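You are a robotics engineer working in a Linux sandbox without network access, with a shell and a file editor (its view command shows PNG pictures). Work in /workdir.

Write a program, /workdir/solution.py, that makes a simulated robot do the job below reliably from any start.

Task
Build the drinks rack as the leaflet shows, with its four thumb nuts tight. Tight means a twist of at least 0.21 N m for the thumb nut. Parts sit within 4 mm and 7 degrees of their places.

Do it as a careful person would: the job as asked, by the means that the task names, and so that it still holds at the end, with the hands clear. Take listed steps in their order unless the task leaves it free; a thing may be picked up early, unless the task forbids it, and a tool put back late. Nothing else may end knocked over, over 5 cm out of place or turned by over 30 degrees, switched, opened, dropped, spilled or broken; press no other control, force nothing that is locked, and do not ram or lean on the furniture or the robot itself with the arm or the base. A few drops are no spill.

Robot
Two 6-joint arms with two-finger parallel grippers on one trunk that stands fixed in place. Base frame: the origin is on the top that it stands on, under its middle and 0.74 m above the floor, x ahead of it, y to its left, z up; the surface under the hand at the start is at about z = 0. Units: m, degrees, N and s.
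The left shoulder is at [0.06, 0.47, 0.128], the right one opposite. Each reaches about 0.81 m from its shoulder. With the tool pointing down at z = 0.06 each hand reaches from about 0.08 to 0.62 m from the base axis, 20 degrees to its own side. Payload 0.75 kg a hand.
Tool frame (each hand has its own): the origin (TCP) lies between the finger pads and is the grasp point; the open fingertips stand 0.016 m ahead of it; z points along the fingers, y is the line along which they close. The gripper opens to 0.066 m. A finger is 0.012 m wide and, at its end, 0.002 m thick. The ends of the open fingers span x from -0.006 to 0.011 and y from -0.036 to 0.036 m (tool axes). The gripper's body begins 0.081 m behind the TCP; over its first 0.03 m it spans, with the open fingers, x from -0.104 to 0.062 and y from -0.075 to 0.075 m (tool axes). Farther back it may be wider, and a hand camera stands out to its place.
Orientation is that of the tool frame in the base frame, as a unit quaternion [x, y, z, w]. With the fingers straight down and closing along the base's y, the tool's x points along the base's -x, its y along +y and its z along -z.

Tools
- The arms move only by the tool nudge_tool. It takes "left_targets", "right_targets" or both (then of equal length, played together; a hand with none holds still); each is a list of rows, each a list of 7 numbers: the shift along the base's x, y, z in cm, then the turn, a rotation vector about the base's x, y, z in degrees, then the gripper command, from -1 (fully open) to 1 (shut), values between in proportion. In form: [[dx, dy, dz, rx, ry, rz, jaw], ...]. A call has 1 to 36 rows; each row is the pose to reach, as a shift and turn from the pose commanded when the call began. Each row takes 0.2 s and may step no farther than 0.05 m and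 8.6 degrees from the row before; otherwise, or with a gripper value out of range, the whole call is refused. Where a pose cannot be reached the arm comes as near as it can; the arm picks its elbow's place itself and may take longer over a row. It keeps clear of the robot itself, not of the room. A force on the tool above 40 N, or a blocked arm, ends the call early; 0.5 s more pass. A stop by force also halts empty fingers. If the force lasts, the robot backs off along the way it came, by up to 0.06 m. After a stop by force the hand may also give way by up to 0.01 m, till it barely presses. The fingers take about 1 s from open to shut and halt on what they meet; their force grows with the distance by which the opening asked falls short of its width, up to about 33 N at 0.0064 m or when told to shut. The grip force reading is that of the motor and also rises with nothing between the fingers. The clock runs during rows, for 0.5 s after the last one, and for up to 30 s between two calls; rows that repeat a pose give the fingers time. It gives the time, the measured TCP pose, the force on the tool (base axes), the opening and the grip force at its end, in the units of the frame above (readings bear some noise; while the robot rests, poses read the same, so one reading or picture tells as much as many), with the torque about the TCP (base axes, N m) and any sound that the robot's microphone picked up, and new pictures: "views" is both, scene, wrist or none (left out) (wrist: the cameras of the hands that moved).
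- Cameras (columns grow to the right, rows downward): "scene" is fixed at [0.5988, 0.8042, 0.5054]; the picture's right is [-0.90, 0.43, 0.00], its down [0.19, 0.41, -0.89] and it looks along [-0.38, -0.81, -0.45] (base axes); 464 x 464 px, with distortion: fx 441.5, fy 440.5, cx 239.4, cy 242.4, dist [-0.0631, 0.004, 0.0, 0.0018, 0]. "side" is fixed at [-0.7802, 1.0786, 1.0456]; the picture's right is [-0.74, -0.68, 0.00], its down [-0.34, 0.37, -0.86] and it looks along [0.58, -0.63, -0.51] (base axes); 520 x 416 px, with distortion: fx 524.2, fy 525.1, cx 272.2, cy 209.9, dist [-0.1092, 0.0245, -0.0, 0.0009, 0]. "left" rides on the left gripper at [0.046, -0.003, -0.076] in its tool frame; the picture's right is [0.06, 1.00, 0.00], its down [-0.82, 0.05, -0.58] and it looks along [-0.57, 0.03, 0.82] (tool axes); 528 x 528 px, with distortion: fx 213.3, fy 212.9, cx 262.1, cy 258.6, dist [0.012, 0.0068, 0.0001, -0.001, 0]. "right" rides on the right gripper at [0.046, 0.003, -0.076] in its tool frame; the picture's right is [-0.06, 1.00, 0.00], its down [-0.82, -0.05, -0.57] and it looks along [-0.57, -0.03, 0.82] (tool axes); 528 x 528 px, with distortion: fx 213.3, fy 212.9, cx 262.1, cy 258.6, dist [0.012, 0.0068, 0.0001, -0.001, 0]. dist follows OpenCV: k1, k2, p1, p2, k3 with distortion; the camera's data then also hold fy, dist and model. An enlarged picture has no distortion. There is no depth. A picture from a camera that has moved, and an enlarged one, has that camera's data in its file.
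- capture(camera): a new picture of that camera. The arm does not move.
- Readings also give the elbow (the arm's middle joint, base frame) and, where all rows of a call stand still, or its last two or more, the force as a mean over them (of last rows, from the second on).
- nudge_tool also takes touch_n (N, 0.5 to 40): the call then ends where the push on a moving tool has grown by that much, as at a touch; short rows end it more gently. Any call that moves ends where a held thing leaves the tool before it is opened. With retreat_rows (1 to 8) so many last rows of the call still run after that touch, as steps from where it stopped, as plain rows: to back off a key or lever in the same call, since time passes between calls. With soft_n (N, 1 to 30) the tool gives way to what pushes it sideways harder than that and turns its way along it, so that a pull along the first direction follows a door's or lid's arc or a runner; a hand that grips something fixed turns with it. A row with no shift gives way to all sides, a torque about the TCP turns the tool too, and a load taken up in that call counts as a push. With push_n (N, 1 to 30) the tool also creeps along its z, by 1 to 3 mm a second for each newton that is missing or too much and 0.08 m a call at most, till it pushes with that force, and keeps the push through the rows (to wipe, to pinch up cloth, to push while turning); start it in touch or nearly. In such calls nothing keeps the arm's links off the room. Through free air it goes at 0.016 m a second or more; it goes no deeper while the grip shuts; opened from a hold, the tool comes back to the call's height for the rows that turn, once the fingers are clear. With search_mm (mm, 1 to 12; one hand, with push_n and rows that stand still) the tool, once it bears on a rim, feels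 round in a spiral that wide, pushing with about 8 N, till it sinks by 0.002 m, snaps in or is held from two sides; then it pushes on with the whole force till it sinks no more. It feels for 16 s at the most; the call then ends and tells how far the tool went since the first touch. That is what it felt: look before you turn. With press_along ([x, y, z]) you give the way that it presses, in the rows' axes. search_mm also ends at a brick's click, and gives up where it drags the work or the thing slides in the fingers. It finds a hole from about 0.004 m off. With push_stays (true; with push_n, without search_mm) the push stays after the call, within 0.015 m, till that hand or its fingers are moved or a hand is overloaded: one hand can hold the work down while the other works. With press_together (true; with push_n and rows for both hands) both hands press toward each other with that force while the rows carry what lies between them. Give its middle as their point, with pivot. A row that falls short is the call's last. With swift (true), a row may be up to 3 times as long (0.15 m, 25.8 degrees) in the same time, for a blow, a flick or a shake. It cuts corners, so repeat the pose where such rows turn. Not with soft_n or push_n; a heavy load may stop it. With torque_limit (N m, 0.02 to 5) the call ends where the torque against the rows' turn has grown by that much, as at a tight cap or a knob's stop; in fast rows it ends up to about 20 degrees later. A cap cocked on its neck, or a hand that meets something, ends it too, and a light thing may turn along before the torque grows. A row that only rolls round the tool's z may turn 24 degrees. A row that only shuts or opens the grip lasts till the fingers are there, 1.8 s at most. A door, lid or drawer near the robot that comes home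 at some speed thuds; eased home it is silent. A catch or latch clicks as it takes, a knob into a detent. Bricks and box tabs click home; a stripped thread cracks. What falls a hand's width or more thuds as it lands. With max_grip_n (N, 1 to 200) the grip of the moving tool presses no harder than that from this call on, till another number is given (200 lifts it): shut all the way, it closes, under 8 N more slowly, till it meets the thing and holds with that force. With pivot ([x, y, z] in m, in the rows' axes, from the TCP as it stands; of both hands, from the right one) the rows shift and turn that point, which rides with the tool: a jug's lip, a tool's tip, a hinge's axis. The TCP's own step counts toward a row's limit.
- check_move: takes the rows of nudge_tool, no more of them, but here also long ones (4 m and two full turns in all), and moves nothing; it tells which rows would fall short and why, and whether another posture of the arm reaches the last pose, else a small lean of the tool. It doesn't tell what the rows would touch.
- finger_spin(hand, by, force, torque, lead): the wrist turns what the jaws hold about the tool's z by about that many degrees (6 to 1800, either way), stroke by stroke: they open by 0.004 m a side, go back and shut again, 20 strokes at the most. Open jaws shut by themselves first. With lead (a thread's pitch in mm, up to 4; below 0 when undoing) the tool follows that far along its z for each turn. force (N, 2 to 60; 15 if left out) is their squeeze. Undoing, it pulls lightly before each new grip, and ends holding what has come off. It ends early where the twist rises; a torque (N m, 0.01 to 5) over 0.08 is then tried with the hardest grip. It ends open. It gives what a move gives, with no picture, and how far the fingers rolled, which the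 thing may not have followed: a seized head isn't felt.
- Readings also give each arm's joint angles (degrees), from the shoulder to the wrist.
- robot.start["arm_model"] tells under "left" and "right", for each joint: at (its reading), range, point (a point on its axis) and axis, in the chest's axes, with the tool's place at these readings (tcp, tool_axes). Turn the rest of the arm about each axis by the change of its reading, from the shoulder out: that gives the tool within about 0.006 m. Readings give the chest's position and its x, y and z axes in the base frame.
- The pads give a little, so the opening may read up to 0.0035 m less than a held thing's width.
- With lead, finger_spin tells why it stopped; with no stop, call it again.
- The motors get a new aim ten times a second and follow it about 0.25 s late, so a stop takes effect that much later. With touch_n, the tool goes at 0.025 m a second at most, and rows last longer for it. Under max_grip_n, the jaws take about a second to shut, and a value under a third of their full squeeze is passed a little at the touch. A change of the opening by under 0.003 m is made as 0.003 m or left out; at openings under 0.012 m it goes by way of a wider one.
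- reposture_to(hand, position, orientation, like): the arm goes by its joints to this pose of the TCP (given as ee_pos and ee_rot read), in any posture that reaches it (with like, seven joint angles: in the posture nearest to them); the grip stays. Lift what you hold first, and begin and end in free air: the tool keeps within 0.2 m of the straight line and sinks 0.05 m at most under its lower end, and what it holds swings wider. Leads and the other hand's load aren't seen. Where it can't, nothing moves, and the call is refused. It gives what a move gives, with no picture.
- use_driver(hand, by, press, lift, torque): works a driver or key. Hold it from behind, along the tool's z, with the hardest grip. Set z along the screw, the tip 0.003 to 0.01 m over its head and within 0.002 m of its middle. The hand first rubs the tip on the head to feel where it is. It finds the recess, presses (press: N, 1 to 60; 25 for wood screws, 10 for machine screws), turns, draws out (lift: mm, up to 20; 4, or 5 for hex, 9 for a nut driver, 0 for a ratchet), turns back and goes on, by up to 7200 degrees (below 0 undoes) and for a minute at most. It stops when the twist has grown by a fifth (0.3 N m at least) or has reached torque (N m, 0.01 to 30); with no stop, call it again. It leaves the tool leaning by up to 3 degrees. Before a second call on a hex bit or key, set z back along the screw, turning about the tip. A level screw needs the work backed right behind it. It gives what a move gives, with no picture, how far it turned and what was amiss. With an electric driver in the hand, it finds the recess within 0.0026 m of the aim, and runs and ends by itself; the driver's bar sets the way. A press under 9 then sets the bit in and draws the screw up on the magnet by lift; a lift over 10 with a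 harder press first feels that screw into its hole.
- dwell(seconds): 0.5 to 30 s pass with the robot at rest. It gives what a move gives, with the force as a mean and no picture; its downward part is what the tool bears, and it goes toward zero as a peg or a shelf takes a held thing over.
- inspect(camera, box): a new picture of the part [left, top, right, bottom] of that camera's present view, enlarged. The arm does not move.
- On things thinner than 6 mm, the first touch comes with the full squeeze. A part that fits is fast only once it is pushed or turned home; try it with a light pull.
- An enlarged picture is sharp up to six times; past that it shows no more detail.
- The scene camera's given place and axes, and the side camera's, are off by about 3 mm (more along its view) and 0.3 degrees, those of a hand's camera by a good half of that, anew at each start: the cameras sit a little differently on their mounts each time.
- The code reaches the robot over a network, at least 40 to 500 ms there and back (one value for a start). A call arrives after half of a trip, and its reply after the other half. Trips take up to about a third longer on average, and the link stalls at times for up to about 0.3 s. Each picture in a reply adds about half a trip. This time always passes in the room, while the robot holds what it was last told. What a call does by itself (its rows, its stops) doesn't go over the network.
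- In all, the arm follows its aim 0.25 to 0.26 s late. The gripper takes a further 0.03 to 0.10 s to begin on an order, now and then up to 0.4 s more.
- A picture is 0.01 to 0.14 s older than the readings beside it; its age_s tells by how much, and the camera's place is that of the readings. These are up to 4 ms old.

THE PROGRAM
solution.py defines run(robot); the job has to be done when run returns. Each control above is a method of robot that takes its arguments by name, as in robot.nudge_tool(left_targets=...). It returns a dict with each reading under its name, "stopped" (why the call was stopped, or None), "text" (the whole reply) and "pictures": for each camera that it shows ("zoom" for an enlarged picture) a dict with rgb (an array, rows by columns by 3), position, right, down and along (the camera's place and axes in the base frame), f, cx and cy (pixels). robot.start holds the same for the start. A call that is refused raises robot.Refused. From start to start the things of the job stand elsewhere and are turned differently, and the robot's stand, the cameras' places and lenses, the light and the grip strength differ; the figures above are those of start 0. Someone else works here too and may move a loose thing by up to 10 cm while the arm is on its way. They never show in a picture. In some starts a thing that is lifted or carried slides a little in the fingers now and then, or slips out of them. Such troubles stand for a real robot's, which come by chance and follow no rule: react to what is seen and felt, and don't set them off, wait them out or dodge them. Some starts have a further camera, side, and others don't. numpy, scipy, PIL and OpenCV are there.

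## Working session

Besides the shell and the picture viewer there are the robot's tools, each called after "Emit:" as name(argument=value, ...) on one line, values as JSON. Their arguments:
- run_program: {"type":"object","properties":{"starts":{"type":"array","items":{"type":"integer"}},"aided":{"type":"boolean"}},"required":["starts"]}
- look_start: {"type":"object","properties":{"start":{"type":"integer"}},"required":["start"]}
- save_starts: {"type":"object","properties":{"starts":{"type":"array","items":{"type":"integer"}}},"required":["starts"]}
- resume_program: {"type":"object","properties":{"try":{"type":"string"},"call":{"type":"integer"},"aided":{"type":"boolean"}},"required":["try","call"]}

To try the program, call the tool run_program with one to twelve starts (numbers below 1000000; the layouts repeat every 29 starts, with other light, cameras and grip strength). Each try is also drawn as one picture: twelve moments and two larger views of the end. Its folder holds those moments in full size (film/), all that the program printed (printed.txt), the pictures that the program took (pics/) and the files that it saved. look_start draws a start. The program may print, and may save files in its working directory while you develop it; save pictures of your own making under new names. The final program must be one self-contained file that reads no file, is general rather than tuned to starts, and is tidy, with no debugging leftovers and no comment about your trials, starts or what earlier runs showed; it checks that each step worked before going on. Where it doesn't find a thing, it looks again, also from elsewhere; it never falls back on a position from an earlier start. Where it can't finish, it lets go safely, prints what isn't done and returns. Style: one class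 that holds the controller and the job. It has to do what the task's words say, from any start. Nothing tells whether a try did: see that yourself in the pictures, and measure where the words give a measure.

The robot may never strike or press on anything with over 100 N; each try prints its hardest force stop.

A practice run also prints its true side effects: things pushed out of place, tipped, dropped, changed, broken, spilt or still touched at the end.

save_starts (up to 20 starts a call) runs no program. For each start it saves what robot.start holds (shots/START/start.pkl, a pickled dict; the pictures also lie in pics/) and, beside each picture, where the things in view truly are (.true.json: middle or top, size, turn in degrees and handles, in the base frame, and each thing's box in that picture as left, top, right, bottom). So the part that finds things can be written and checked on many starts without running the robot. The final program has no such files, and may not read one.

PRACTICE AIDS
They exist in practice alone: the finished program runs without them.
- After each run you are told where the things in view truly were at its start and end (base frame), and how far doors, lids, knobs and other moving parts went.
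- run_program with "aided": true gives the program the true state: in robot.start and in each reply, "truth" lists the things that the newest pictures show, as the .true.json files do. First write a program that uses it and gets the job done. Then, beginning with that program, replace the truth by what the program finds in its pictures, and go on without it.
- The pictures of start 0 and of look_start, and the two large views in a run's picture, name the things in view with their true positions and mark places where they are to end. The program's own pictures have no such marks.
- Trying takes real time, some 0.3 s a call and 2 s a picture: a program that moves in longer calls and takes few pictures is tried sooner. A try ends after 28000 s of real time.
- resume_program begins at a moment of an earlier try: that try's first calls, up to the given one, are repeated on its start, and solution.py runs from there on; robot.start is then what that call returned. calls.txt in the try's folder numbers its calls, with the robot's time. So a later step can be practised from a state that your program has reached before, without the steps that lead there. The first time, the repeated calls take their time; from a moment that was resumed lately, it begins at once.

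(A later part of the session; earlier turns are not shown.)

Emit:
run_program(starts=[115,127,264,265,266,267,268,269], aided=false)

```text
start 115: the program ran to its end; ended at 2346 s after 1655 calls; force stops 0; side effects: none; picture: runs/081_start115/film.png
truly, at the start (base frame, m): upper deck middle [0.278, 0.233, 0.015], turned -177.0 degrees; rack post middle [0.445, -0.303, 0.091], turned -90.0 degrees; bay divider middle [0.245, -0.312, 0.033], turned -90.0 degrees; rack post middle [0.445, -0.361, 0.091], turned -90.0 degrees; bay divider middle [0.245, -0.364, 0.033], turned -90.0 degrees; rack post middle [0.445, -0.419, 0.091], turned -90.0 degrees; bay divider middle [0.245, -0.416, 0.033], turned -90.0 degrees; rack post middle [0.445, -0.477, 0.091], turned -90.0 degrees; bay divider middle [0.245, -0.468, 0.033], turned -90.0 degrees; red bay tag middle [0.155, 0.004, 0.015], turned 70.0 degrees; orange bay tag middle [0.08, -0.328, 0.015], turned -11.0 degrees; yellow bay tag middle [0.137, -0.055, 0.015], turned 121.0 degrees; green bay tag middle [0.128, 0.122, 0.015], turned 171.0 degrees; blue bay tag middle [0.196, -0.187, 0.015], turned 46.0 degrees; purple bay tag middle [0.208, -0.061, 0.015], turned 112.0 degrees; drinks sign middle [0.355, -0.39, 0.038], turned -90.0 degrees
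truly, at the end (base frame, m): upper deck middle [0.311, -0.066, 0.169], turned -90.0 degrees; rack post middle [0.254, -0.21, 0.101], turned -2.0 degrees; bay divider middle [0.313, -0.109, 0.197], turned -90.0 degrees; rack post middle [0.366, 0.08, 0.101], turned 0.0 degrees; bay divider middle [0.312, -0.023, 0.197], turned -90.0 degrees; rack post middle [0.366, -0.21, 0.101], turned -92.0 degrees; bay divider middle [0.311, -0.108, 0.043], turned -90.0 degrees; rack post middle [0.255, 0.08, 0.101], turned 0.0 degrees; bay divider middle [0.312, -0.022, 0.043], turned -90.0 degrees; red bay tag middle [0.248, 0.02, 0.187], turned 90.0 degrees; orange bay tag middle [0.248, -0.066, 0.187], turned 90.0 degrees; yellow bay tag middle [0.248, -0.151, 0.187], turned 90.0 degrees; green bay tag middle [0.247, 0.022, 0.033], turned 90.0 degrees; blue bay tag middle [0.247, -0.064, 0.033], turned 90.0 degrees; purple bay tag middle [0.247, -0.15, 0.033], turned 90.0 degrees; drinks sign middle [0.374, -0.066, 0.202], turned -90.0 degrees
A thumb nut is tight: it bears 0.40 N m.
A thumb nut is tight: it bears 0.40 N m.
A thumb nut is tight: it bears 0.40 N m.
A thumb nut is tight: it bears 0.39 N m.
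A thumb nut is tight: it bears 0.36 N m.
A thumb nut is tight: it bears 0.41 N m.
A thumb nut is tight: it bears 0.37 N m.
A thumb nut is tight: it bears 0.36 N m.
The rack is built.
nut1 h-1.55 f20.1 0.0 49>1.5 45>3.1 36>3.6 open 3.6
nut0 h-1.52 f20.2 -0.0 29>0.2 33>0.1 26>0.0 26>-0.1 28>0.3 18>1.0 open 0.4
nut3 h-1.74 f19.8 0.0 36>-0.0 44>0.1 43>0.5 33>0.7 open 0.5
nut2 h-1.47 f19.7 0.0 28>0.1 28>0.2 24>0.1 12>0.1 31>0.2 43>0.4 41>0.7 30>0.5 open 0.7

start 127: the program ran to its end; ended at 2491 s after 1674 calls; force stops 0; side effects: none; picture: runs/081_start127/film.png
truly, at the start (base frame, m): upper deck middle [0.314, 0.234, 0.015], turned 1.0 degrees; rack post middle [0.445, -0.303, 0.091], turned -90.0 degrees; bay divider middle [0.245, -0.312, 0.033], turned -90.0 degrees; rack post middle [0.445, -0.361, 0.091], turned -90.0 degrees; bay divider middle [0.245, -0.364, 0.033], turned -90.0 degrees; rack post middle [0.445, -0.419, 0.091], turned -90.0 degrees; bay divider middle [0.245, -0.416, 0.033], turned -90.0 degrees; rack post middle [0.445, -0.477, 0.091], turned -90.0 degrees; bay divider middle [0.245, -0.468, 0.033], turned -90.0 degrees; red bay tag middle [0.184, -0.026, 0.015], turned 22.0 degrees; orange bay tag middle [0.444, 0.123, 0.015], turned 0.0 degrees; yellow bay tag middle [0.19, 0.078, 0.015], turned 81.0 degrees; green bay tag middle [0.182, -0.169, 0.015], turned 104.0 degrees; blue bay tag middle [0.007, -0.09, 0.015], turned 58.0 degrees; purple bay tag middle [0.102, -0.269, 0.015], turned -107.0 degrees; drinks sign middle [0.355, -0.39, 0.038], turned -90.0 degrees
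truly, at the end (base frame, m): upper deck middle [0.311, -0.064, 0.169], turned -90.0 degrees; rack post middle [0.254, -0.21, 0.101], turned -2.0 degrees; bay divider middle [0.312, -0.108, 0.197], turned -90.0 degrees; rack post middle [0.365, -0.21, 0.101], turned -91.0 degrees; bay divider middle [0.312, -0.021, 0.197], turned -90.0 degrees; rack post middle [0.254, 0.081, 0.101], turned 0.0 degrees; bay divider middle [0.311, -0.108, 0.043], turned -90.0 degrees; rack post middle [0.366, 0.08, 0.101], turned 0.0 degrees; bay divider middle [0.312, -0.022, 0.043], turned -90.0 degrees; red bay tag middle [0.247, 0.022, 0.187], turned -90.0 degrees; orange bay tag middle [0.247, -0.065, 0.187], turned -90.0 degrees; yellow bay tag middle [0.247, -0.15, 0.187], turned 90.0 degrees; green bay tag middle [0.247, 0.021, 0.033], turned 90.0 degrees; blue bay tag middle [0.246, -0.065, 0.033], turned 90.0 degrees; purple bay tag middle [0.247, -0.15, 0.033], turned -90.0 degrees; drinks sign middle [0.374, -0.065, 0.202], turned -90.0 degrees
A thumb nut is tight: it bears 0.35 N m.
A thumb nut is tight: it bears 0.38 N m.
A thumb nut is tight: it bears 0.36 N m.
A thumb nut is tight: it bears 0.35 N m.
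A thumb nut is tight: it bears 0.33 N m.
A thumb nut is tight: it bears 0.37 N m.
A thumb nut is tight: it bears 0.35 N m.
A thumb nut is tight: it bears 0.34 N m.
The rack is built.
nut1 h-1.37 f22.3 0.0 19>0.2 17>0.3 21>0.4 31>0.7 42>0.7 36>1.2 31>1.1 open 1.2
nut0 h-1.92 f21.7 0.0 37>0.1 38>0.1 35>0.1 32>0.2 25>0.3 open 0.3
nut3 h-1.61 f21.8 -0.0 22>0.3 29>0.3 45>0.9 34>1.6 open 1.6
nut2 h-1.70 f21.6 0.0 37>-0.1 40>-0.0 42>0.2 31>0.4 open 0.4

start 264: the program ran to its end; ended at 2431 s after 1556 calls; force stops 0; side effects: none; picture: runs/081_start264/film.png
truly, at the start (base frame, m): upper deck middle [0.304, 0.227, 0.015], turned -4.0 degrees; rack post middle [0.445, -0.303, 0.091], turned -90.0 degrees; bay divider middle [0.245, -0.312, 0.033], turned -90.0 degrees; rack post middle [0.445, -0.361, 0.091], turned -90.0 degrees; bay divider middle [0.245, -0.364, 0.033], turned -90.0 degrees; rack post middle [0.445, -0.419, 0.091], turned -90.0 degrees; bay divider middle [0.245, -0.416, 0.033], turned -90.0 degrees; rack post middle [0.445, -0.477, 0.091], turned -90.0 degrees; bay divider middle [0.245, -0.468, 0.033], turned -90.0 degrees; red bay tag middle [0.447, -0.065, 0.015], turned 143.0 degrees; orange bay tag middle [0.137, -0.15, 0.015], turned -175.0 degrees; yellow bay tag middle [0.322, 0.353, 0.015], turned -46.0 degrees; green bay tag middle [0.141, 0.044, 0.015], turned -127.0 degrees; blue bay tag middle [0.431, -0.173, 0.015], turned -177.0 degrees; purple bay tag middle [0.114, -0.203, 0.015], turned -31.0 degrees; drinks sign middle [0.355, -0.39, 0.038], turned -90.0 degrees
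truly, at the end (base frame, m): upper deck middle [0.31, -0.066, 0.169], turned -90.0 degrees; rack post middle [0.254, -0.21, 0.101], turned -2.0 degrees; bay divider middle [0.313, -0.109, 0.197], turned -89.0 degrees; rack post middle [0.366, -0.21, 0.101], turned -90.0 degrees; bay divider middle [0.312, -0.023, 0.197], turned -90.0 degrees; rack post middle [0.254, 0.08, 0.101], turned -1.0 degrees; bay divider middle [0.312, -0.108, 0.043], turned -90.0 degrees; rack post middle [0.366, 0.08, 0.101], turned -2.0 degrees; bay divider middle [0.312, -0.022, 0.043], turned -90.0 degrees; red bay tag middle [0.247, 0.02, 0.187], turned -90.0 degrees; orange bay tag middle [0.247, -0.065, 0.187], turned 90.0 degrees; yellow bay tag middle [0.248, -0.151, 0.187], turned 91.0 degrees; green bay tag middle [0.248, 0.022, 0.033], turned -90.0 degrees; blue bay tag middle [0.247, -0.064, 0.033], turned -90.0 degrees; purple bay tag middle [0.247, -0.151, 0.033], turned -90.0 degrees; drinks sign middle [0.374, -0.065, 0.202], turned -90.0 degrees
A thumb nut is tight: it bears 0.41 N m.
A thumb nut is tight: it bears 0.43 N m.
A thumb nut is tight: it bears 0.41 N m.
A thumb nut is tight: it bears 0.42 N m.
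A thumb nut is tight: it bears 0.44 N m.
A thumb nut is tight: it bears 0.45 N m.
A thumb nut is tight: it bears 0.43 N m.
A thumb nut is tight: it bears 0.45 N m.
Trying again: the yellow tag slipped out of the fingers.
The rack is built.
nut1 h-1.75 f31.0 0.0 42>0.4 57>1.3 open 1.5
nut0 h-1.65 f31.2 0.0 38>-0.2 55>0.4 open 0.4
nut3 h-1.95 f31.8 0.0 38>0.0 59>0.1 open 0.2
nut2 h-1.80 f31.4 0.0 29>0.2 24>-0.1 24>-0.0 33>-0.1 55>0.0 open 0.3

start 265: the program ran to its end; ended at 2718 s after 1617 calls; force stops 0; side effects: none; picture: runs/081_start265/film.png
truly, at the start (base frame, m): upper deck middle [0.353, 0.272, 0.015], turned -4.0 degrees; rack post middle [0.495, -0.253, 0.091], turned -90.0 degrees; bay divider middle [0.295, -0.262, 0.033], turned -90.0 degrees; rack post middle [0.495, -0.311, 0.091], turned -90.0 degrees; bay divider middle [0.295, -0.314, 0.033], turned -90.0 degrees; rack post middle [0.495, -0.369, 0.091], turned -90.0 degrees; bay divider middle [0.295, -0.366, 0.033], turned -90.0 degrees; rack post middle [0.495, -0.427, 0.091], turned -90.0 degrees; bay divider middle [0.295, -0.418, 0.033], turned -90.0 degrees; red bay tag middle [0.133, -0.203, 0.015], turned -81.0 degrees; orange bay tag middle [0.22, -0.144, 0.015], turned 162.0 degrees; yellow bay tag middle [0.179, -0.031, 0.015], turned 132.0 degrees; green bay tag middle [0.288, 0.4, 0.015], turned -67.0 degrees; blue bay tag middle [0.479, -0.178, 0.015], turned -22.0 degrees; purple bay tag middle [0.243, 0.006, 0.015], turned 82.0 degrees; drinks sign middle [0.405, -0.34, 0.038], turned -90.0 degrees
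truly, at the end (base frame, m): upper deck middle [0.361, -0.014, 0.169], turned -90.0 degrees; rack post middle [0.305, 0.13, 0.101], turned 0.0 degrees; bay divider middle [0.362, 0.029, 0.197], turned 90.0 degrees; rack post middle [0.416, 0.13, 0.101], turned 89.0 degrees; bay divider middle [0.363, -0.057, 0.197], turned -90.0 degrees; rack post middle [0.304, -0.16, 0.101], turned -1.0 degrees; bay divider middle [0.362, -0.058, 0.043], turned -90.0 degrees; rack post middle [0.416, -0.16, 0.101], turned -92.0 degrees; bay divider middle [0.362, 0.029, 0.043], turned -90.0 degrees; red bay tag middle [0.298, 0.073, 0.187], turned -90.0 degrees; orange bay tag middle [0.298, -0.013, 0.187], turned 90.0 degrees; yellow bay tag middle [0.298, -0.099, 0.187], turned 90.0 degrees; green bay tag middle [0.297, 0.072, 0.033], turned -90.0 degrees; blue bay tag middle [0.297, -0.015, 0.033], turned 89.0 degrees; purple bay tag middle [0.296, -0.101, 0.033], turned 90.0 degrees; drinks sign middle [0.425, -0.013, 0.202], turned -90.0 degrees
A thumb nut is tight: it bears 0.41 N m.
A thumb nut is tight: it bears 0.43 N m.
A thumb nut is tight: it bears 0.40 N m.
A thumb nut is tight: it bears 0.42 N m.
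A thumb nut is tight: it bears 0.46 N m.
A thumb nut is tight: it bears 0.44 N m.
A thumb nut is tight: it bears 0.46 N m.
A thumb nut is tight: it bears 0.45 N m.
The rack is built.
nut1 h-1.69 f32.0 0.0 28>0.4 30>0.5 44>0.7 52>1.7 open 1.8
nut0 h-1.87 f31.8 0.0 34>0.1 15>-0.2 open 0.0
nut3 h-1.99 f32.0 -0.0 50>0.2 52>3.1 open 3.1
nut2 h-1.94 f32.0 0.0 43>-0.2 42>0.1 33>0.4 33>0.7 29>0.8 open 0.9

start 266: the program ran to its end; ended at 2539 s after 1617 calls; force stops 0; side effects: none; picture: runs/081_start266/film.png
truly, at the start (base frame, m): upper deck middle [0.343, 0.265, 0.015], turned -3.0 degrees; rack post middle [0.495, -0.253, 0.091], turned -90.0 degrees; bay divider middle [0.295, -0.262, 0.033], turned -90.0 degrees; rack post middle [0.495, -0.311, 0.091], turned -90.0 degrees; bay divider middle [0.295, -0.314, 0.033], turned -90.0 degrees; rack post middle [0.495, -0.369, 0.091], turned -90.0 degrees; bay divider middle [0.295, -0.366, 0.033], turned -90.0 degrees; rack post middle [0.495, -0.427, 0.091], turned -90.0 degrees; bay divider middle [0.295, -0.418, 0.033], turned -90.0 degrees; red bay tag middle [0.13, -0.367, 0.015], turned 141.0 degrees; orange bay tag middle [0.129, -0.119, 0.015], turned -174.0 degrees; yellow bay tag middle [0.182, -0.012, 0.015], turned -79.0 degrees; green bay tag middle [0.495, 0.018, 0.015], turned 72.0 degrees; blue bay tag middle [0.203, -0.066, 0.015], turned -97.0 degrees; purple bay tag middle [0.471, -0.049, 0.015], turned -130.0 degrees; drinks sign middle [0.405, -0.34, 0.038], turned -90.0 degrees
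truly, at the end (base frame, m): upper deck middle [0.36, -0.015, 0.169], turned -90.0 degrees; rack post middle [0.416, 0.13, 0.101], turned -1.0 degrees; bay divider middle [0.362, 0.028, 0.197], turned 90.0 degrees; rack post middle [0.304, -0.159, 0.101], turned 0.0 degrees; bay divider middle [0.361, -0.058, 0.197], turned -90.0 degrees; rack post middle [0.304, 0.13, 0.101], turned -1.0 degrees; bay divider middle [0.362, -0.058, 0.043], turned -90.0 degrees; rack post middle [0.416, -0.16, 0.101], turned -90.0 degrees; bay divider middle [0.362, 0.028, 0.043], turned -90.0 degrees; red bay tag middle [0.298, 0.071, 0.187], turned 90.0 degrees; orange bay tag middle [0.297, -0.015, 0.187], turned -91.0 degrees; yellow bay tag middle [0.297, -0.1, 0.187], turned -90.0 degrees; green bay tag middle [0.297, 0.071, 0.033], turned 90.0 degrees; blue bay tag middle [0.297, -0.015, 0.033], turned -90.0 degrees; purple bay tag middle [0.297, -0.101, 0.033], turned -90.0 degrees; drinks sign middle [0.424, -0.016, 0.202], turned -91.0 degrees
Trying again: the deck slipped out of the fingers.
A thumb nut is tight: it bears 0.44 N m.
A thumb nut is tight: it bears 0.43 N m.
Trying again: the nut is not where it was.
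A thumb nut is tight: it bears 0.40 N m.
A thumb nut is tight: it bears 0.41 N m.
A thumb nut is tight: it bears 0.43 N m.
A thumb nut is tight: it bears 0.44 N m.
A thumb nut is tight: it bears 0.44 N m.
A thumb nut is tight: it bears 0.42 N m.
The rack is built.
nut1 h-1.37 f33.1 0.0 34>0.0 27>0.4 25>0.3 35>0.6 50>0.9 59>1.6 open 1.4
nut0 h-1.53 f33.0 0.0 41>0.3 34>0.0 31>-0.1 20>0.1 open -0.1
nut3 h-1.70 f33.1 -0.0 31>-0.0 26>0.4 25>0.6 49>0.5 55>3.3 open 3.1
nut2 h-1.82 f33.1 0.0 57>1.2 open 1.3

start 267: the program ran to its end; ended at 3298 s after 1832 calls; force stops 0; side effects: none; picture: runs/081_start267/film.png
truly, at the start (base frame, m): upper deck middle [0.394, 0.258, 0.015], turned 5.0 degrees; rack post middle [0.445, -0.303, 0.091], turned -90.0 degrees; bay divider middle [0.245, -0.312, 0.033], turned -90.0 degrees; rack post middle [0.445, -0.361, 0.091], turned -90.0 degrees; bay divider middle [0.245, -0.364, 0.033], turned -90.0 degrees; rack post middle [0.445, -0.419, 0.091], turned -90.0 degrees; bay divider middle [0.245, -0.416, 0.033], turned -90.0 degrees; rack post middle [0.445, -0.477, 0.091], turned -90.0 degrees; bay divider middle [0.245, -0.468, 0.033], turned -90.0 degrees; red bay tag middle [0.174, 0.041, 0.015], turned -33.0 degrees; orange bay tag middle [0.023, -0.262, 0.015], turned -31.0 degrees; yellow bay tag middle [0.055, 0.353, 0.015], turned -31.0 degrees; green bay tag middle [0.124, -0.106, 0.015], turned 133.0 degrees; blue bay tag middle [0.182, -0.232, 0.015], turned -138.0 degrees; purple bay tag middle [0.201, -0.08, 0.015], turned 58.0 degrees; drinks sign middle [0.355, -0.39, 0.038], turned -90.0 degrees
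truly, at the end (base frame, m): upper deck middle [0.31, -0.065, 0.169], turned -90.0 degrees; rack post middle [0.366, 0.08, 0.101], turned -1.0 degrees; bay divider middle [0.311, -0.108, 0.197], turned -90.0 degrees; rack post middle [0.254, -0.21, 0.101], turned -2.0 degrees; bay divider middle [0.311, -0.022, 0.197], turned -90.0 degrees; rack post middle [0.366, -0.21, 0.101], turned -90.0 degrees; bay divider middle [0.312, -0.108, 0.043], turned -90.0 degrees; rack post middle [0.254, 0.081, 0.101], turned -1.0 degrees; bay divider middle [0.312, -0.022, 0.043], turned -90.0 degrees; red bay tag middle [0.246, 0.021, 0.187], turned 90.0 degrees; orange bay tag middle [0.247, -0.065, 0.187], turned -90.0 degrees; yellow bay tag middle [0.049, 0.361, 0.015], turned -4.0 degrees; green bay tag middle [0.247, 0.021, 0.033], turned 90.0 degrees; blue bay tag middle [0.247, -0.065, 0.033], turned -90.0 degrees; purple bay tag middle [0.247, -0.15, 0.033], turned 90.0 degrees; drinks sign middle [0.373, -0.065, 0.202], turned -90.0 degrees
A thumb nut is tight: it bears 0.43 N m.
A thumb nut is tight: it bears 0.41 N m.
A thumb nut is tight: it bears 0.40 N m.
A thumb nut is tight: it bears 0.43 N m.
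A thumb nut is tight: it bears 0.46 N m.
A thumb nut is tight: it bears 0.41 N m.
A thumb nut is tight: it bears 0.41 N m.
A thumb nut is tight: it bears 0.43 N m.
Trying again: the fingers missed the yellow tag.
Trying again: the yellow tag is not where it was.
Trying again: the yellow tag is not where it seemed to be.
Trying again: the fingers missed the yellow tag.
Trying again: the fingers missed the yellow tag.
Trying again: the fingers missed the yellow tag.
Trying again: the fingers missed the yellow tag.
Trying again: the fingers missed the yellow tag.
Trying again: the fingers missed the yellow tag.
Trying again: the fingers missed the yellow tag.
Trying again: the fingers missed the yellow tag.
Trying again: the fingers missed the yellow tag.
Trying again: the fingers missed the yellow tag.
Trying again: the fingers missed the yellow tag.
Not done: yellow tag on the deck, check on the deck.
nut1 h-1.85 f26.3 -0.0 51>0.3 47>1.6 42>1.8 36>2.1 open 2.2
nut0 h-2.07 f27.1 0.0 34>-0.1 27>0.3 28>0.4 20>0.0 open -0.1
nut3 h-1.84 f27.1 -0.0 31>0.2 27>0.0 24>0.6 21>0.5 33>0.3 44>0.7 51>1.1 38>1.3 open 1.3
nut2 h-1.73 f27.3 -0.0 30>0.3 22>0.5 21>0.5 36>0.9 46>1.2 49>3.5 56>6.3 open 6.4

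start 268: the program ran to its end; ended at 2666 s after 1734 calls; force stops 0; side effects: none; picture: runs/081_start268/film.png
truly, at the start (base frame, m): upper deck middle [0.409, 0.297, 0.015], turned -1.0 degrees; rack post middle [0.495, -0.253, 0.091], turned -90.0 degrees; bay divider middle [0.295, -0.262, 0.033], turned -90.0 degrees; rack post middle [0.495, -0.311, 0.091], turned -90.0 degrees; bay divider middle [0.295, -0.314, 0.033], turned -90.0 degrees; rack post middle [0.495, -0.369, 0.091], turned -90.0 degrees; bay divider middle [0.295, -0.366, 0.033], turned -90.0 degrees; rack post middle [0.495, -0.427, 0.091], turned -90.0 degrees; bay divider middle [0.295, -0.418, 0.033], turned -90.0 degrees; red bay tag middle [0.242, 0.032, 0.015], turned 108.0 degrees; orange bay tag middle [0.193, 0.094, 0.015], turned -21.0 degrees; yellow bay tag middle [0.327, -0.206, 0.015], turned 152.0 degrees; green bay tag middle [0.16, 0.287, 0.015], turned 147.0 degrees; blue bay tag middle [0.178, -0.176, 0.015], turned -40.0 degrees; purple bay tag middle [0.119, -0.327, 0.015], turned 87.0 degrees; drinks sign middle [0.405, -0.34, 0.038], turned -90.0 degrees
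truly, at the end (base frame, m): upper deck middle [0.363, -0.014, 0.169], turned -89.0 degrees; rack post middle [0.31, -0.16, 0.101], turned -1.0 degrees; bay divider middle [0.364, 0.032, 0.197], turned 91.0 degrees; rack post middle [0.416, 0.133, 0.101], turned 90.0 degrees; bay divider middle [0.366, -0.056, 0.197], turned -89.0 degrees; rack post middle [0.305, 0.13, 0.101], turned 1.0 degrees; bay divider middle [0.366, -0.056, 0.043], turned -89.0 degrees; rack post middle [0.422, -0.157, 0.101], turned -91.0 degrees; bay divider middle [0.364, 0.032, 0.043], turned -89.0 degrees; red bay tag middle [0.299, 0.071, 0.187], turned 91.0 degrees; orange bay tag middle [0.301, -0.015, 0.187], turned 91.0 degrees; yellow bay tag middle [0.303, -0.101, 0.187], turned 91.0 degrees; green bay tag middle [0.299, 0.072, 0.033], turned 91.0 degrees; blue bay tag middle [0.3, -0.014, 0.033], turned -89.0 degrees; purple bay tag middle [0.301, -0.1, 0.033], turned 91.0 degrees; drinks sign middle [0.427, -0.012, 0.202], turned -89.0 degrees
Trying again: the nut is not where it was.
A thumb nut is tight: it bears 0.34 N m.
A thumb nut is tight: it bears 0.37 N m.
A thumb nut is tight: it bears 0.37 N m.
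A thumb nut is tight: it bears 0.34 N m.
A thumb nut is tight: it bears 0.31 N m.
A thumb nut is tight: it bears 0.38 N m.
A thumb nut is tight: it bears 0.33 N m.
A thumb nut is tight: it bears 0.35 N m.
The rack is built.
nut1 h-1.56 f21.1 0.0 29>-0.0 25>0.2 22>0.3 17>0.5 23>0.3 30>0.3 38>0.1 36>0.6 33>0.8 open 0.8
nut0 h-1.66 f20.8 0.0 17>-0.1 28>-0.3 38>0.3 37>0.3 33>0.4 27>0.7 open 0.7
nut3 h-1.89 f21.0 -0.0 39>0.0 38>0.1 30>-0.2 28>0.4 open 0.2
nut2 h-2.06 f21.3 0.0 19>-0.0 12>0.2 31>0.3 42>0.5 35>0.7 34>0.9 30>0.7 open 0.9

start 269: the program ran to its end; ended at 2158 s after 1475 calls; force stops 0; side effects: none; picture: runs/081_start269/film.png
truly, at the start (base frame, m): upper deck middle [0.37, 0.292, 0.015], turned 1.0 degrees; rack post middle [0.495, -0.253, 0.091], turned -90.0 degrees; bay divider middle [0.295, -0.262, 0.033], turned -90.0 degrees; rack post middle [0.495, -0.311, 0.091], turned -90.0 degrees; bay divider middle [0.295, -0.314, 0.033], turned -90.0 degrees; rack post middle [0.495, -0.369, 0.091], turned -90.0 degrees; bay divider middle [0.295, -0.366, 0.033], turned -90.0 degrees; rack post middle [0.495, -0.427, 0.091], turned -90.0 degrees; bay divider middle [0.295, -0.418, 0.033], turned -90.0 degrees; red bay tag middle [0.132, -0.097, 0.015], turned 118.0 degrees; orange bay tag middle [0.171, -0.043, 0.015], turned -118.0 degrees; yellow bay tag middle [0.234, 0.104, 0.015], turned -52.0 degrees; green bay tag middle [0.202, 0.434, 0.015], turned 31.0 degrees; blue bay tag middle [0.223, -0.124, 0.015], turned 162.0 degrees; purple bay tag middle [0.233, -0.038, 0.015], turned 121.0 degrees; drinks sign middle [0.405, -0.34, 0.038], turned -90.0 degrees
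truly, at the end (base frame, m): upper deck middle [0.361, -0.015, 0.169], turned -90.0 degrees; rack post middle [0.416, 0.13, 0.101], turned -1.0 degrees; bay divider middle [0.363, 0.028, 0.197], turned 90.0 degrees; rack post middle [0.304, 0.13, 0.101], turned 0.0 degrees; bay divider middle [0.362, -0.058, 0.197], turned -90.0 degrees; rack post middle [0.304, -0.16, 0.101], turned -2.0 degrees; bay divider middle [0.362, -0.058, 0.043], turned -90.0 degrees; rack post middle [0.416, -0.16, 0.101], turned -92.0 degrees; bay divider middle [0.362, 0.028, 0.043], turned -90.0 degrees; red bay tag middle [0.298, 0.071, 0.187], turned 90.0 degrees; orange bay tag middle [0.298, -0.015, 0.187], turned -90.0 degrees; yellow bay tag middle [0.298, -0.101, 0.187], turned -89.0 degrees; green bay tag middle [0.297, 0.071, 0.033], turned -90.0 degrees; blue bay tag middle [0.297, -0.015, 0.033], turned -90.0 degrees; purple bay tag middle [0.297, -0.101, 0.033], turned 90.0 degrees; drinks sign middle [0.425, -0.016, 0.202], turned -90.0 degrees
A thumb nut is tight: it bears 0.41 N m.
A thumb nut is tight: it bears 0.42 N m.
A thumb nut is tight: it bears 0.40 N m.
A thumb nut is tight: it bears 0.42 N m.
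A thumb nut is tight: it bears 0.46 N m.
A thumb nut is tight: it bears 0.45 N m.
A thumb nut is tight: it bears 0.45 N m.
A thumb nut is tight: it bears 0.43 N m.
The rack is built.
nut1 h-1.52 f31.4 0.0 35>0.1 50>0.4 57>3.0 open 3.1
nut0 h-1.56 f31.0 0.0 42>-0.1 56>-0.0 open 0.2
nut3 h-2.19 f31.1 0.0 37>-0.1 48>1.5 53>4.2 open 4.2
nut2 h-1.99 f30.8 -0.0 41>0.1 52>0.9 open 1.2
```

```bash
cd /workdir; grep -n "yellow\|TROUBLE\|SAVED" runs/081_start267/out.txt | cut -c1-190 | sed -n 1,110p
```

```text
56:  46.6 #26   pic16 left yellow score 0.74 n 70 surprise 0.4 [-0.34 -0.49 -0.32 -0.08 -0.04  0.35] 
57:  46.6 #26   pic16 left yellow score 0.74 n 72 surprise 1.7 [-0.36 -0.48 -0.31 -0.21 -4.19  9.26] 
58:  46.6 #26   pic16 left yellow score 0.74 n 70 surprise 0.4 [-0.34 -0.49 -0.32 -0.08 -0.04  0.35] 
59:  46.6 #26 FOUND yellow [ 62.16 350.66   0.01]
126: 133.4 #79 SAVED 79
164: 186.9 #113 SAVED 113
204: 245.1 #155 SAVED 155
250: 308.9 #192 SAVED 192
288: 369.1 #228 SAVED 228
314: 420.1 #258 SAVED 258
347: 468.2 #284 SAVED 284
380: 511.2 #309 SAVED 309
406: 549.9 #334 SAVED 334
439: 600.3 #351 SAVED 351
485: 670.0 #391 SAVED 391
613:1025.6 #593 SAVED 593
735:1347.8 #774 SAVED 774
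852:1684.2 #948 SAVED 948
979:2043.6 #1140 SAVED 1140
980:2043.6 #1140 SAVED 1140
994:2090.9 #1166 SAVED 1166
1002:2114.1 #1181 SAVED 1181
1014:2151.1 #1201 SAVED 1201
1043:2201.2 #1241 SAVED 1241
1083:2250.2 #1272 SAVED 1272
1134:2320.4 #1313 SAVED 1313
1174:2375.0 #1345 SAVED 1345
1220:2436.8 #1383 SAVED 1383
1262:2499.8 #1421 SAVED 1421
1263:2499.8 #1421 PINCH yellow left 20 0.037 21.8 [0.11 0.03 0.  ]
1264:2509.7 #1424   pic285 left yellow score 0.71 n 177 surprise 1.9 [ 0.91  0.39 -0.06 -0.11 -0.69 -0.85] 
1266:2517.9 #1429 TROUBLE the fingers missed the yellow tag
1267:2523.2 #1432 PINCH yellow left 20 0.037 20.3 [0.14 0.03 0.  ]
1268:2525.1 #1434   pic286 left yellow score 0.34 n 155 surprise 3.1 [-6.42 -2.62 -0.79  0.02  1.33 -5.08] REJECT
1269:2525.1 #1434 TROUBLE the yellow tag is not where it was
1281:2571.2 #1453   pic295 left yellow score 0.84 n 69 surprise 2.4 [-2.14  2.42  1.18  0.63  2.86 -4.6 ] REJECT
1282:2571.2 #1453   pic295 left yellow score 0.86 n 69 surprise 3.1 [-4.51  2.3   1.1   0.51 -1.4   4.35] REJECT
1299:2630.8 #1478   tumbled yellow 1 0.0 [423.23 609.06  21.17] [0.91 0.34 0.22]
1301:2635.6 #1480   tumbled yellow 1 0.081 [ 58.08 342.51  31.29] [-0.9  -0.43  0.07]
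1302:2642.9 #1482   tumbled yellow 2 0.044 [ 48.47 355.38  22.25] [-0.56 -0.27  0.78]
1303:2642.9 #1483   pic309 left yellow score 0.71 n 117 surprise 2.7 [ 5.04  4.43  2.56  1.89  4.25 -6.94] 
1304:2642.9 #1483   pic309 left yellow score 0.82 n 40 surprise 2.8 [ 5.06  5.17  2.8  -0.8   3.2  -7.13] 
1305:2642.9 #1483 FOUND yellow [ 49.83 361.16  25.14] [ 0.56  0.28 -0.78]
1306:2654.2 #1486   pic310 left yellow score 0.41 n 79 surprise 1.6 [ 2.01 -1.43 -0.58  3.94 -0.56  4.03] REJECT
1307:2654.2 #1486 TROUBLE the yellow tag is not where it seemed to be
1308:2657.3 #1488   tumbled yellow 1 0.061 [ 58.75 355.2   29.28] [ 0.14 -0.15  0.98]
1309:2672.5 #1491   tumbled yellow 2 0.017 [ 44.13 351.31  23.46] [-0.73  0.02 -0.69]
1310:2672.5 #1492   pic313 left yellow score 0.33 n 134 surprise 2.5 [-1.07 -4.63  3.18 -9.56 -5.15 -2.27] REJECT
1311:2672.5 #1492   pic313 left yellow score 0.32 n 101 surprise 2.8 [-1.31 -3.61  1.01 -8.29 -5.82 -1.55] REJECT
1312:2678.0 #1494   tumbled yellow 1 0.041 [ 50.34 353.6   30.82] [-0.99  0.1  -0.07]
1313:2683.9 #1496   tumbled yellow 2 0.012 [ 47.67 354.51  20.56] [-0.04 -0.22  0.97]
1314:2683.9 #1497   pic316 left yellow score 0.47 n 95 surprise 3.3 [ 2.02 -5.14  4.91  4.38 -4.94 -9.99] REJECT
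1315:2683.9 #1497   pic316 left yellow score 0.46 n 95 surprise 3.6 [ 2.02 -5.14  4.86  4.34 -4.96 -9.95] REJECT
1317:2693.6 #1499   tumbled yellow 1 0.0 [297.12 369.16 393.23] [-0.31  0.22  0.92]
1320:2698.3 #1501   tumbled yellow 1 0.0 [240.67 159.55 373.87] [-0.8   0.57  0.18]
1323:2703.9 #1503   tumbled yellow 1 0.0 [-4.62 81.31 19.38] [-0.31  0.05 -0.95]
1326:2708.2 #1505   tumbled yellow 1 0.0 [166.96 136.78 376.38] [ 0.98 -0.17  0.13]
1328:2713.5 #1507   tumbled yellow 1 0.0 [271.19 266.01 379.41] [ 0.23 -0.4  -0.89]
1330:2722.3 #1510   tumbled yellow 1 0.101 [ 52.2  356.5   32.06] [ 0.29 -0.18  0.94]
1331:2729.7 #1512   tumbled yellow 2 0.04 [ 48.43 356.79  21.5 ] [-0.39  0.11 -0.91]
1332:2729.7 #1513   pic324 left yellow score 0.44 n 134 surprise 2.4 [-0.13 -0.36 -0.73 10.71 -5.36  1.47] REJECT
1333:2729.7 #1513   pic324 left yellow score 0.48 n 132 surprise 2.6 [ -0.49  -0.05  -0.79   6.59 -11.02   0.07] REJECT
1334:2746.8 #1516   tumbled yellow 3 0.016 [ 50.03 355.94  16.08] [-0.06 -0.31  0.95]
1335:2746.8 #1517   pic326 left yellow score 0.40 n 70 surprise 2.2 [-5.14  0.32 -1.12 -2.28 -6.45  6.13] REJECT
1336:2746.8 #1517   pic326 left yellow score 0.38 n 121 surprise 2.3 [-3.33 -0.52  2.   -4.99 -8.7   0.4 ] REJECT
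1338:2758.5 #1520   tumbled yellow 1 0.0 [562.67 144.08  17.33] [-0.79 -0.39  0.47]
1339:2764.6 #1522   tumbled yellow 1 0.0 [245.87 294.29  17.9 ] [0.25 0.12 0.96]
1342:2771.6 #1525   tumbled yellow 1 0.0 [ 305.42 -364.72  379.29] [-0.51 -0.86 -0.09]
1345:2776.6 #1527   tumbled yellow 1 0.0 [ 265.57 -175.47  370.18] [ 0.07 -0.89 -0.45]
1347:2782.3 #1529   tumbled yellow 1 0.0 [ 343.49 -200.43  178.3 ] [0.13 0.35 0.93]
1350:2786.9 #1531   tumbled yellow 1 0.0 [-135.84 -133.43   14.35] [-0.9  -0.08 -0.43]
1353:2792.3 #1533   tumbled yellow 1 0.0 [  84.43 -457.09  184.41] [0.6  0.78 0.15]
1356:2801.2 #1536   tumbled yellow 1 0.0 [ 193.84 -266.28  401.02] [0.01 0.01 1.  ]
1359:2806.1 #1538   tumbled yellow 1 0.0 [ 392.04 -317.17  334.56] [0.09 0.9  0.42]
1361:2812.4 #1540   tumbled yellow 1 0.0 [ 179.72 -645.6    16.48] [-0.04  1.   -0.03]
1363:2820.0 #1543   tumbled yellow 1 0.0 [558.54 101.19  16.94] [-0.14  0.   -0.99]
1366:2826.3 #1545   tumbled yellow 1 0.0 [ 16.31 154.06  21.53] [-0.96  0.04  0.28]
1368:2830.3 #1547   tumbled yellow 1 0.0 [309.96  94.41 380.02] [-0.47  0.87  0.14]
1371:2836.1 #1549   tumbled yellow 1 0.0 [  37.99 -177.27   20.  ] [-0.4   0.9  -0.14]
1373:2843.8 #1551   tumbled yellow 1 0.0 [101.85 685.    23.1 ] [ 0.85 -0.34 -0.41]
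1374:2851.2 #1553   tumbled yellow 1 0.0 [121.69 326.58 424.63] [ 0.86 -0.37 -0.34]
1376:2856.4 #1555   tumbled yellow 1 0.0 [370.19 366.07 373.4 ] [ 0.78 -0.62  0.09]
1377:2863.5 #1557   tumbled yellow 1 0.135 [ 66.3  360.66  36.41] [-0.46 -0.11 -0.88]
1378:2872.1 #1559   tumbled yellow 2 0.042 [ 51.43 360.18  16.34] [-0.05 -0.07 -1.  ]
1379:2872.1 #1560   pic346 left yellow score 0.97 n 107 surprise 3.8 [  0.82  -3.11   1.17  -7.   -15.61   5.64] 
1380:2872.1 #1560   pic346 left yellow score 0.79 n 90 surprise 3.4 [  0.48  -1.99  -0.32  -5.82 -14.12   6.7 ] 
1381:2872.1 #1560 FOUND yellow [ 51.55 360.88  13.21] [ 0.03  0.03 -1.  ]
1382:2876.2 #1562   pic347 left yellow score 0.91 n 55 surprise 0.7 [ 0.05 -0.89 -0.48  0.71  0.28 -0.38] 
1385:2876.2 #1562   pic347 left yellow score 0.89 n 56 surprise 0.2 [ 0.01 -0.04 -0.17  0.33  0.08 -0.05] 
1386:2876.2 #1562 EXAMINED yellow [ 51.03 360.3   12.78] [-0.02 -0.02  1.  ]
1387:2876.2 #1562 PINCH yellow left 20 0.036 27.4 [ 0.11 -0.03  0.  ]
1388:2885.0 #1564   pic348 left yellow score 0.81 n 98 surprise 0.9 [ 0.14  1.09 -0.47 -0.29  0.15 -1.52] 
1393:2898.8 #1572 TROUBLE the fingers missed the yellow tag
1394:2904.1 #1575 PINCH yellow left 35 0.036 33.9 [ 0.14 -0.    0.  ]
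1395:2908.4 #1578   pic349 left yellow score 0.99 n 84 surprise 2.3 [ 0.08 -0.28 -1.05 -0.17 -0.81  0.95] 
1400:2922.2 #1586 TROUBLE the fingers missed the yellow tag
1401:2927.6 #1589 PINCH yellow left 20 0.036 40.0 [ 0.17 -0.03  0.  ]
1402:2931.2 #1592   pic350 left yellow score 0.81 n 101 surprise 1.0 [-0.06  0.38 -0.06  0.34  0.53 -0.75] 
1408:2946.8 #1601 TROUBLE the fingers missed the yellow tag
1409:2952.1 #1604 PINCH yellow left 20 0.036 41.0 [ 0.17 -0.03  0.  ]
1410:2955.6 #1607   pic351 left yellow score 0.82 n 106 surprise 0.7 [-0.05  0.    0.15 -0.02  0.23  0.11] 
1415:2969.6 #1615 TROUBLE the fingers missed the yellow tag
1416:2974.9 #1618 PINCH yellow left 20 0.036 39.6 [0.17 0.03 0.  ]
1417:2978.4 #1621   pic352 left yellow score 0.82 n 103 surprise 0.3 [ 0.2   0.1   0.15 -0.07  0.09 -0.18] 
1423:2994.0 #1630 TROUBLE the fingers missed the yellow tag
1424:2999.3 #1633 PINCH yellow left 20 0.036 39.2 [ 0.2  -0.03  0.  ]
1425:3002.8 #1636   pic353 left yellow score 0.84 n 98 surprise 0.4 [-0.13 -0.28  0.01  0.11 -0.    0.13] 
1431:3018.6 #1645 TROUBLE the fingers missed the yellow tag
1432:3023.9 #1648 PINCH yellow left 20 0.036 39.7 [ 0.17 -0.    0.  ]
1433:3027.4 #1651   pic354 left yellow score 0.81 n 98 surprise 0.3 [ 0.12  0.06 -0.09  0.04  0.05  0.14] 
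```

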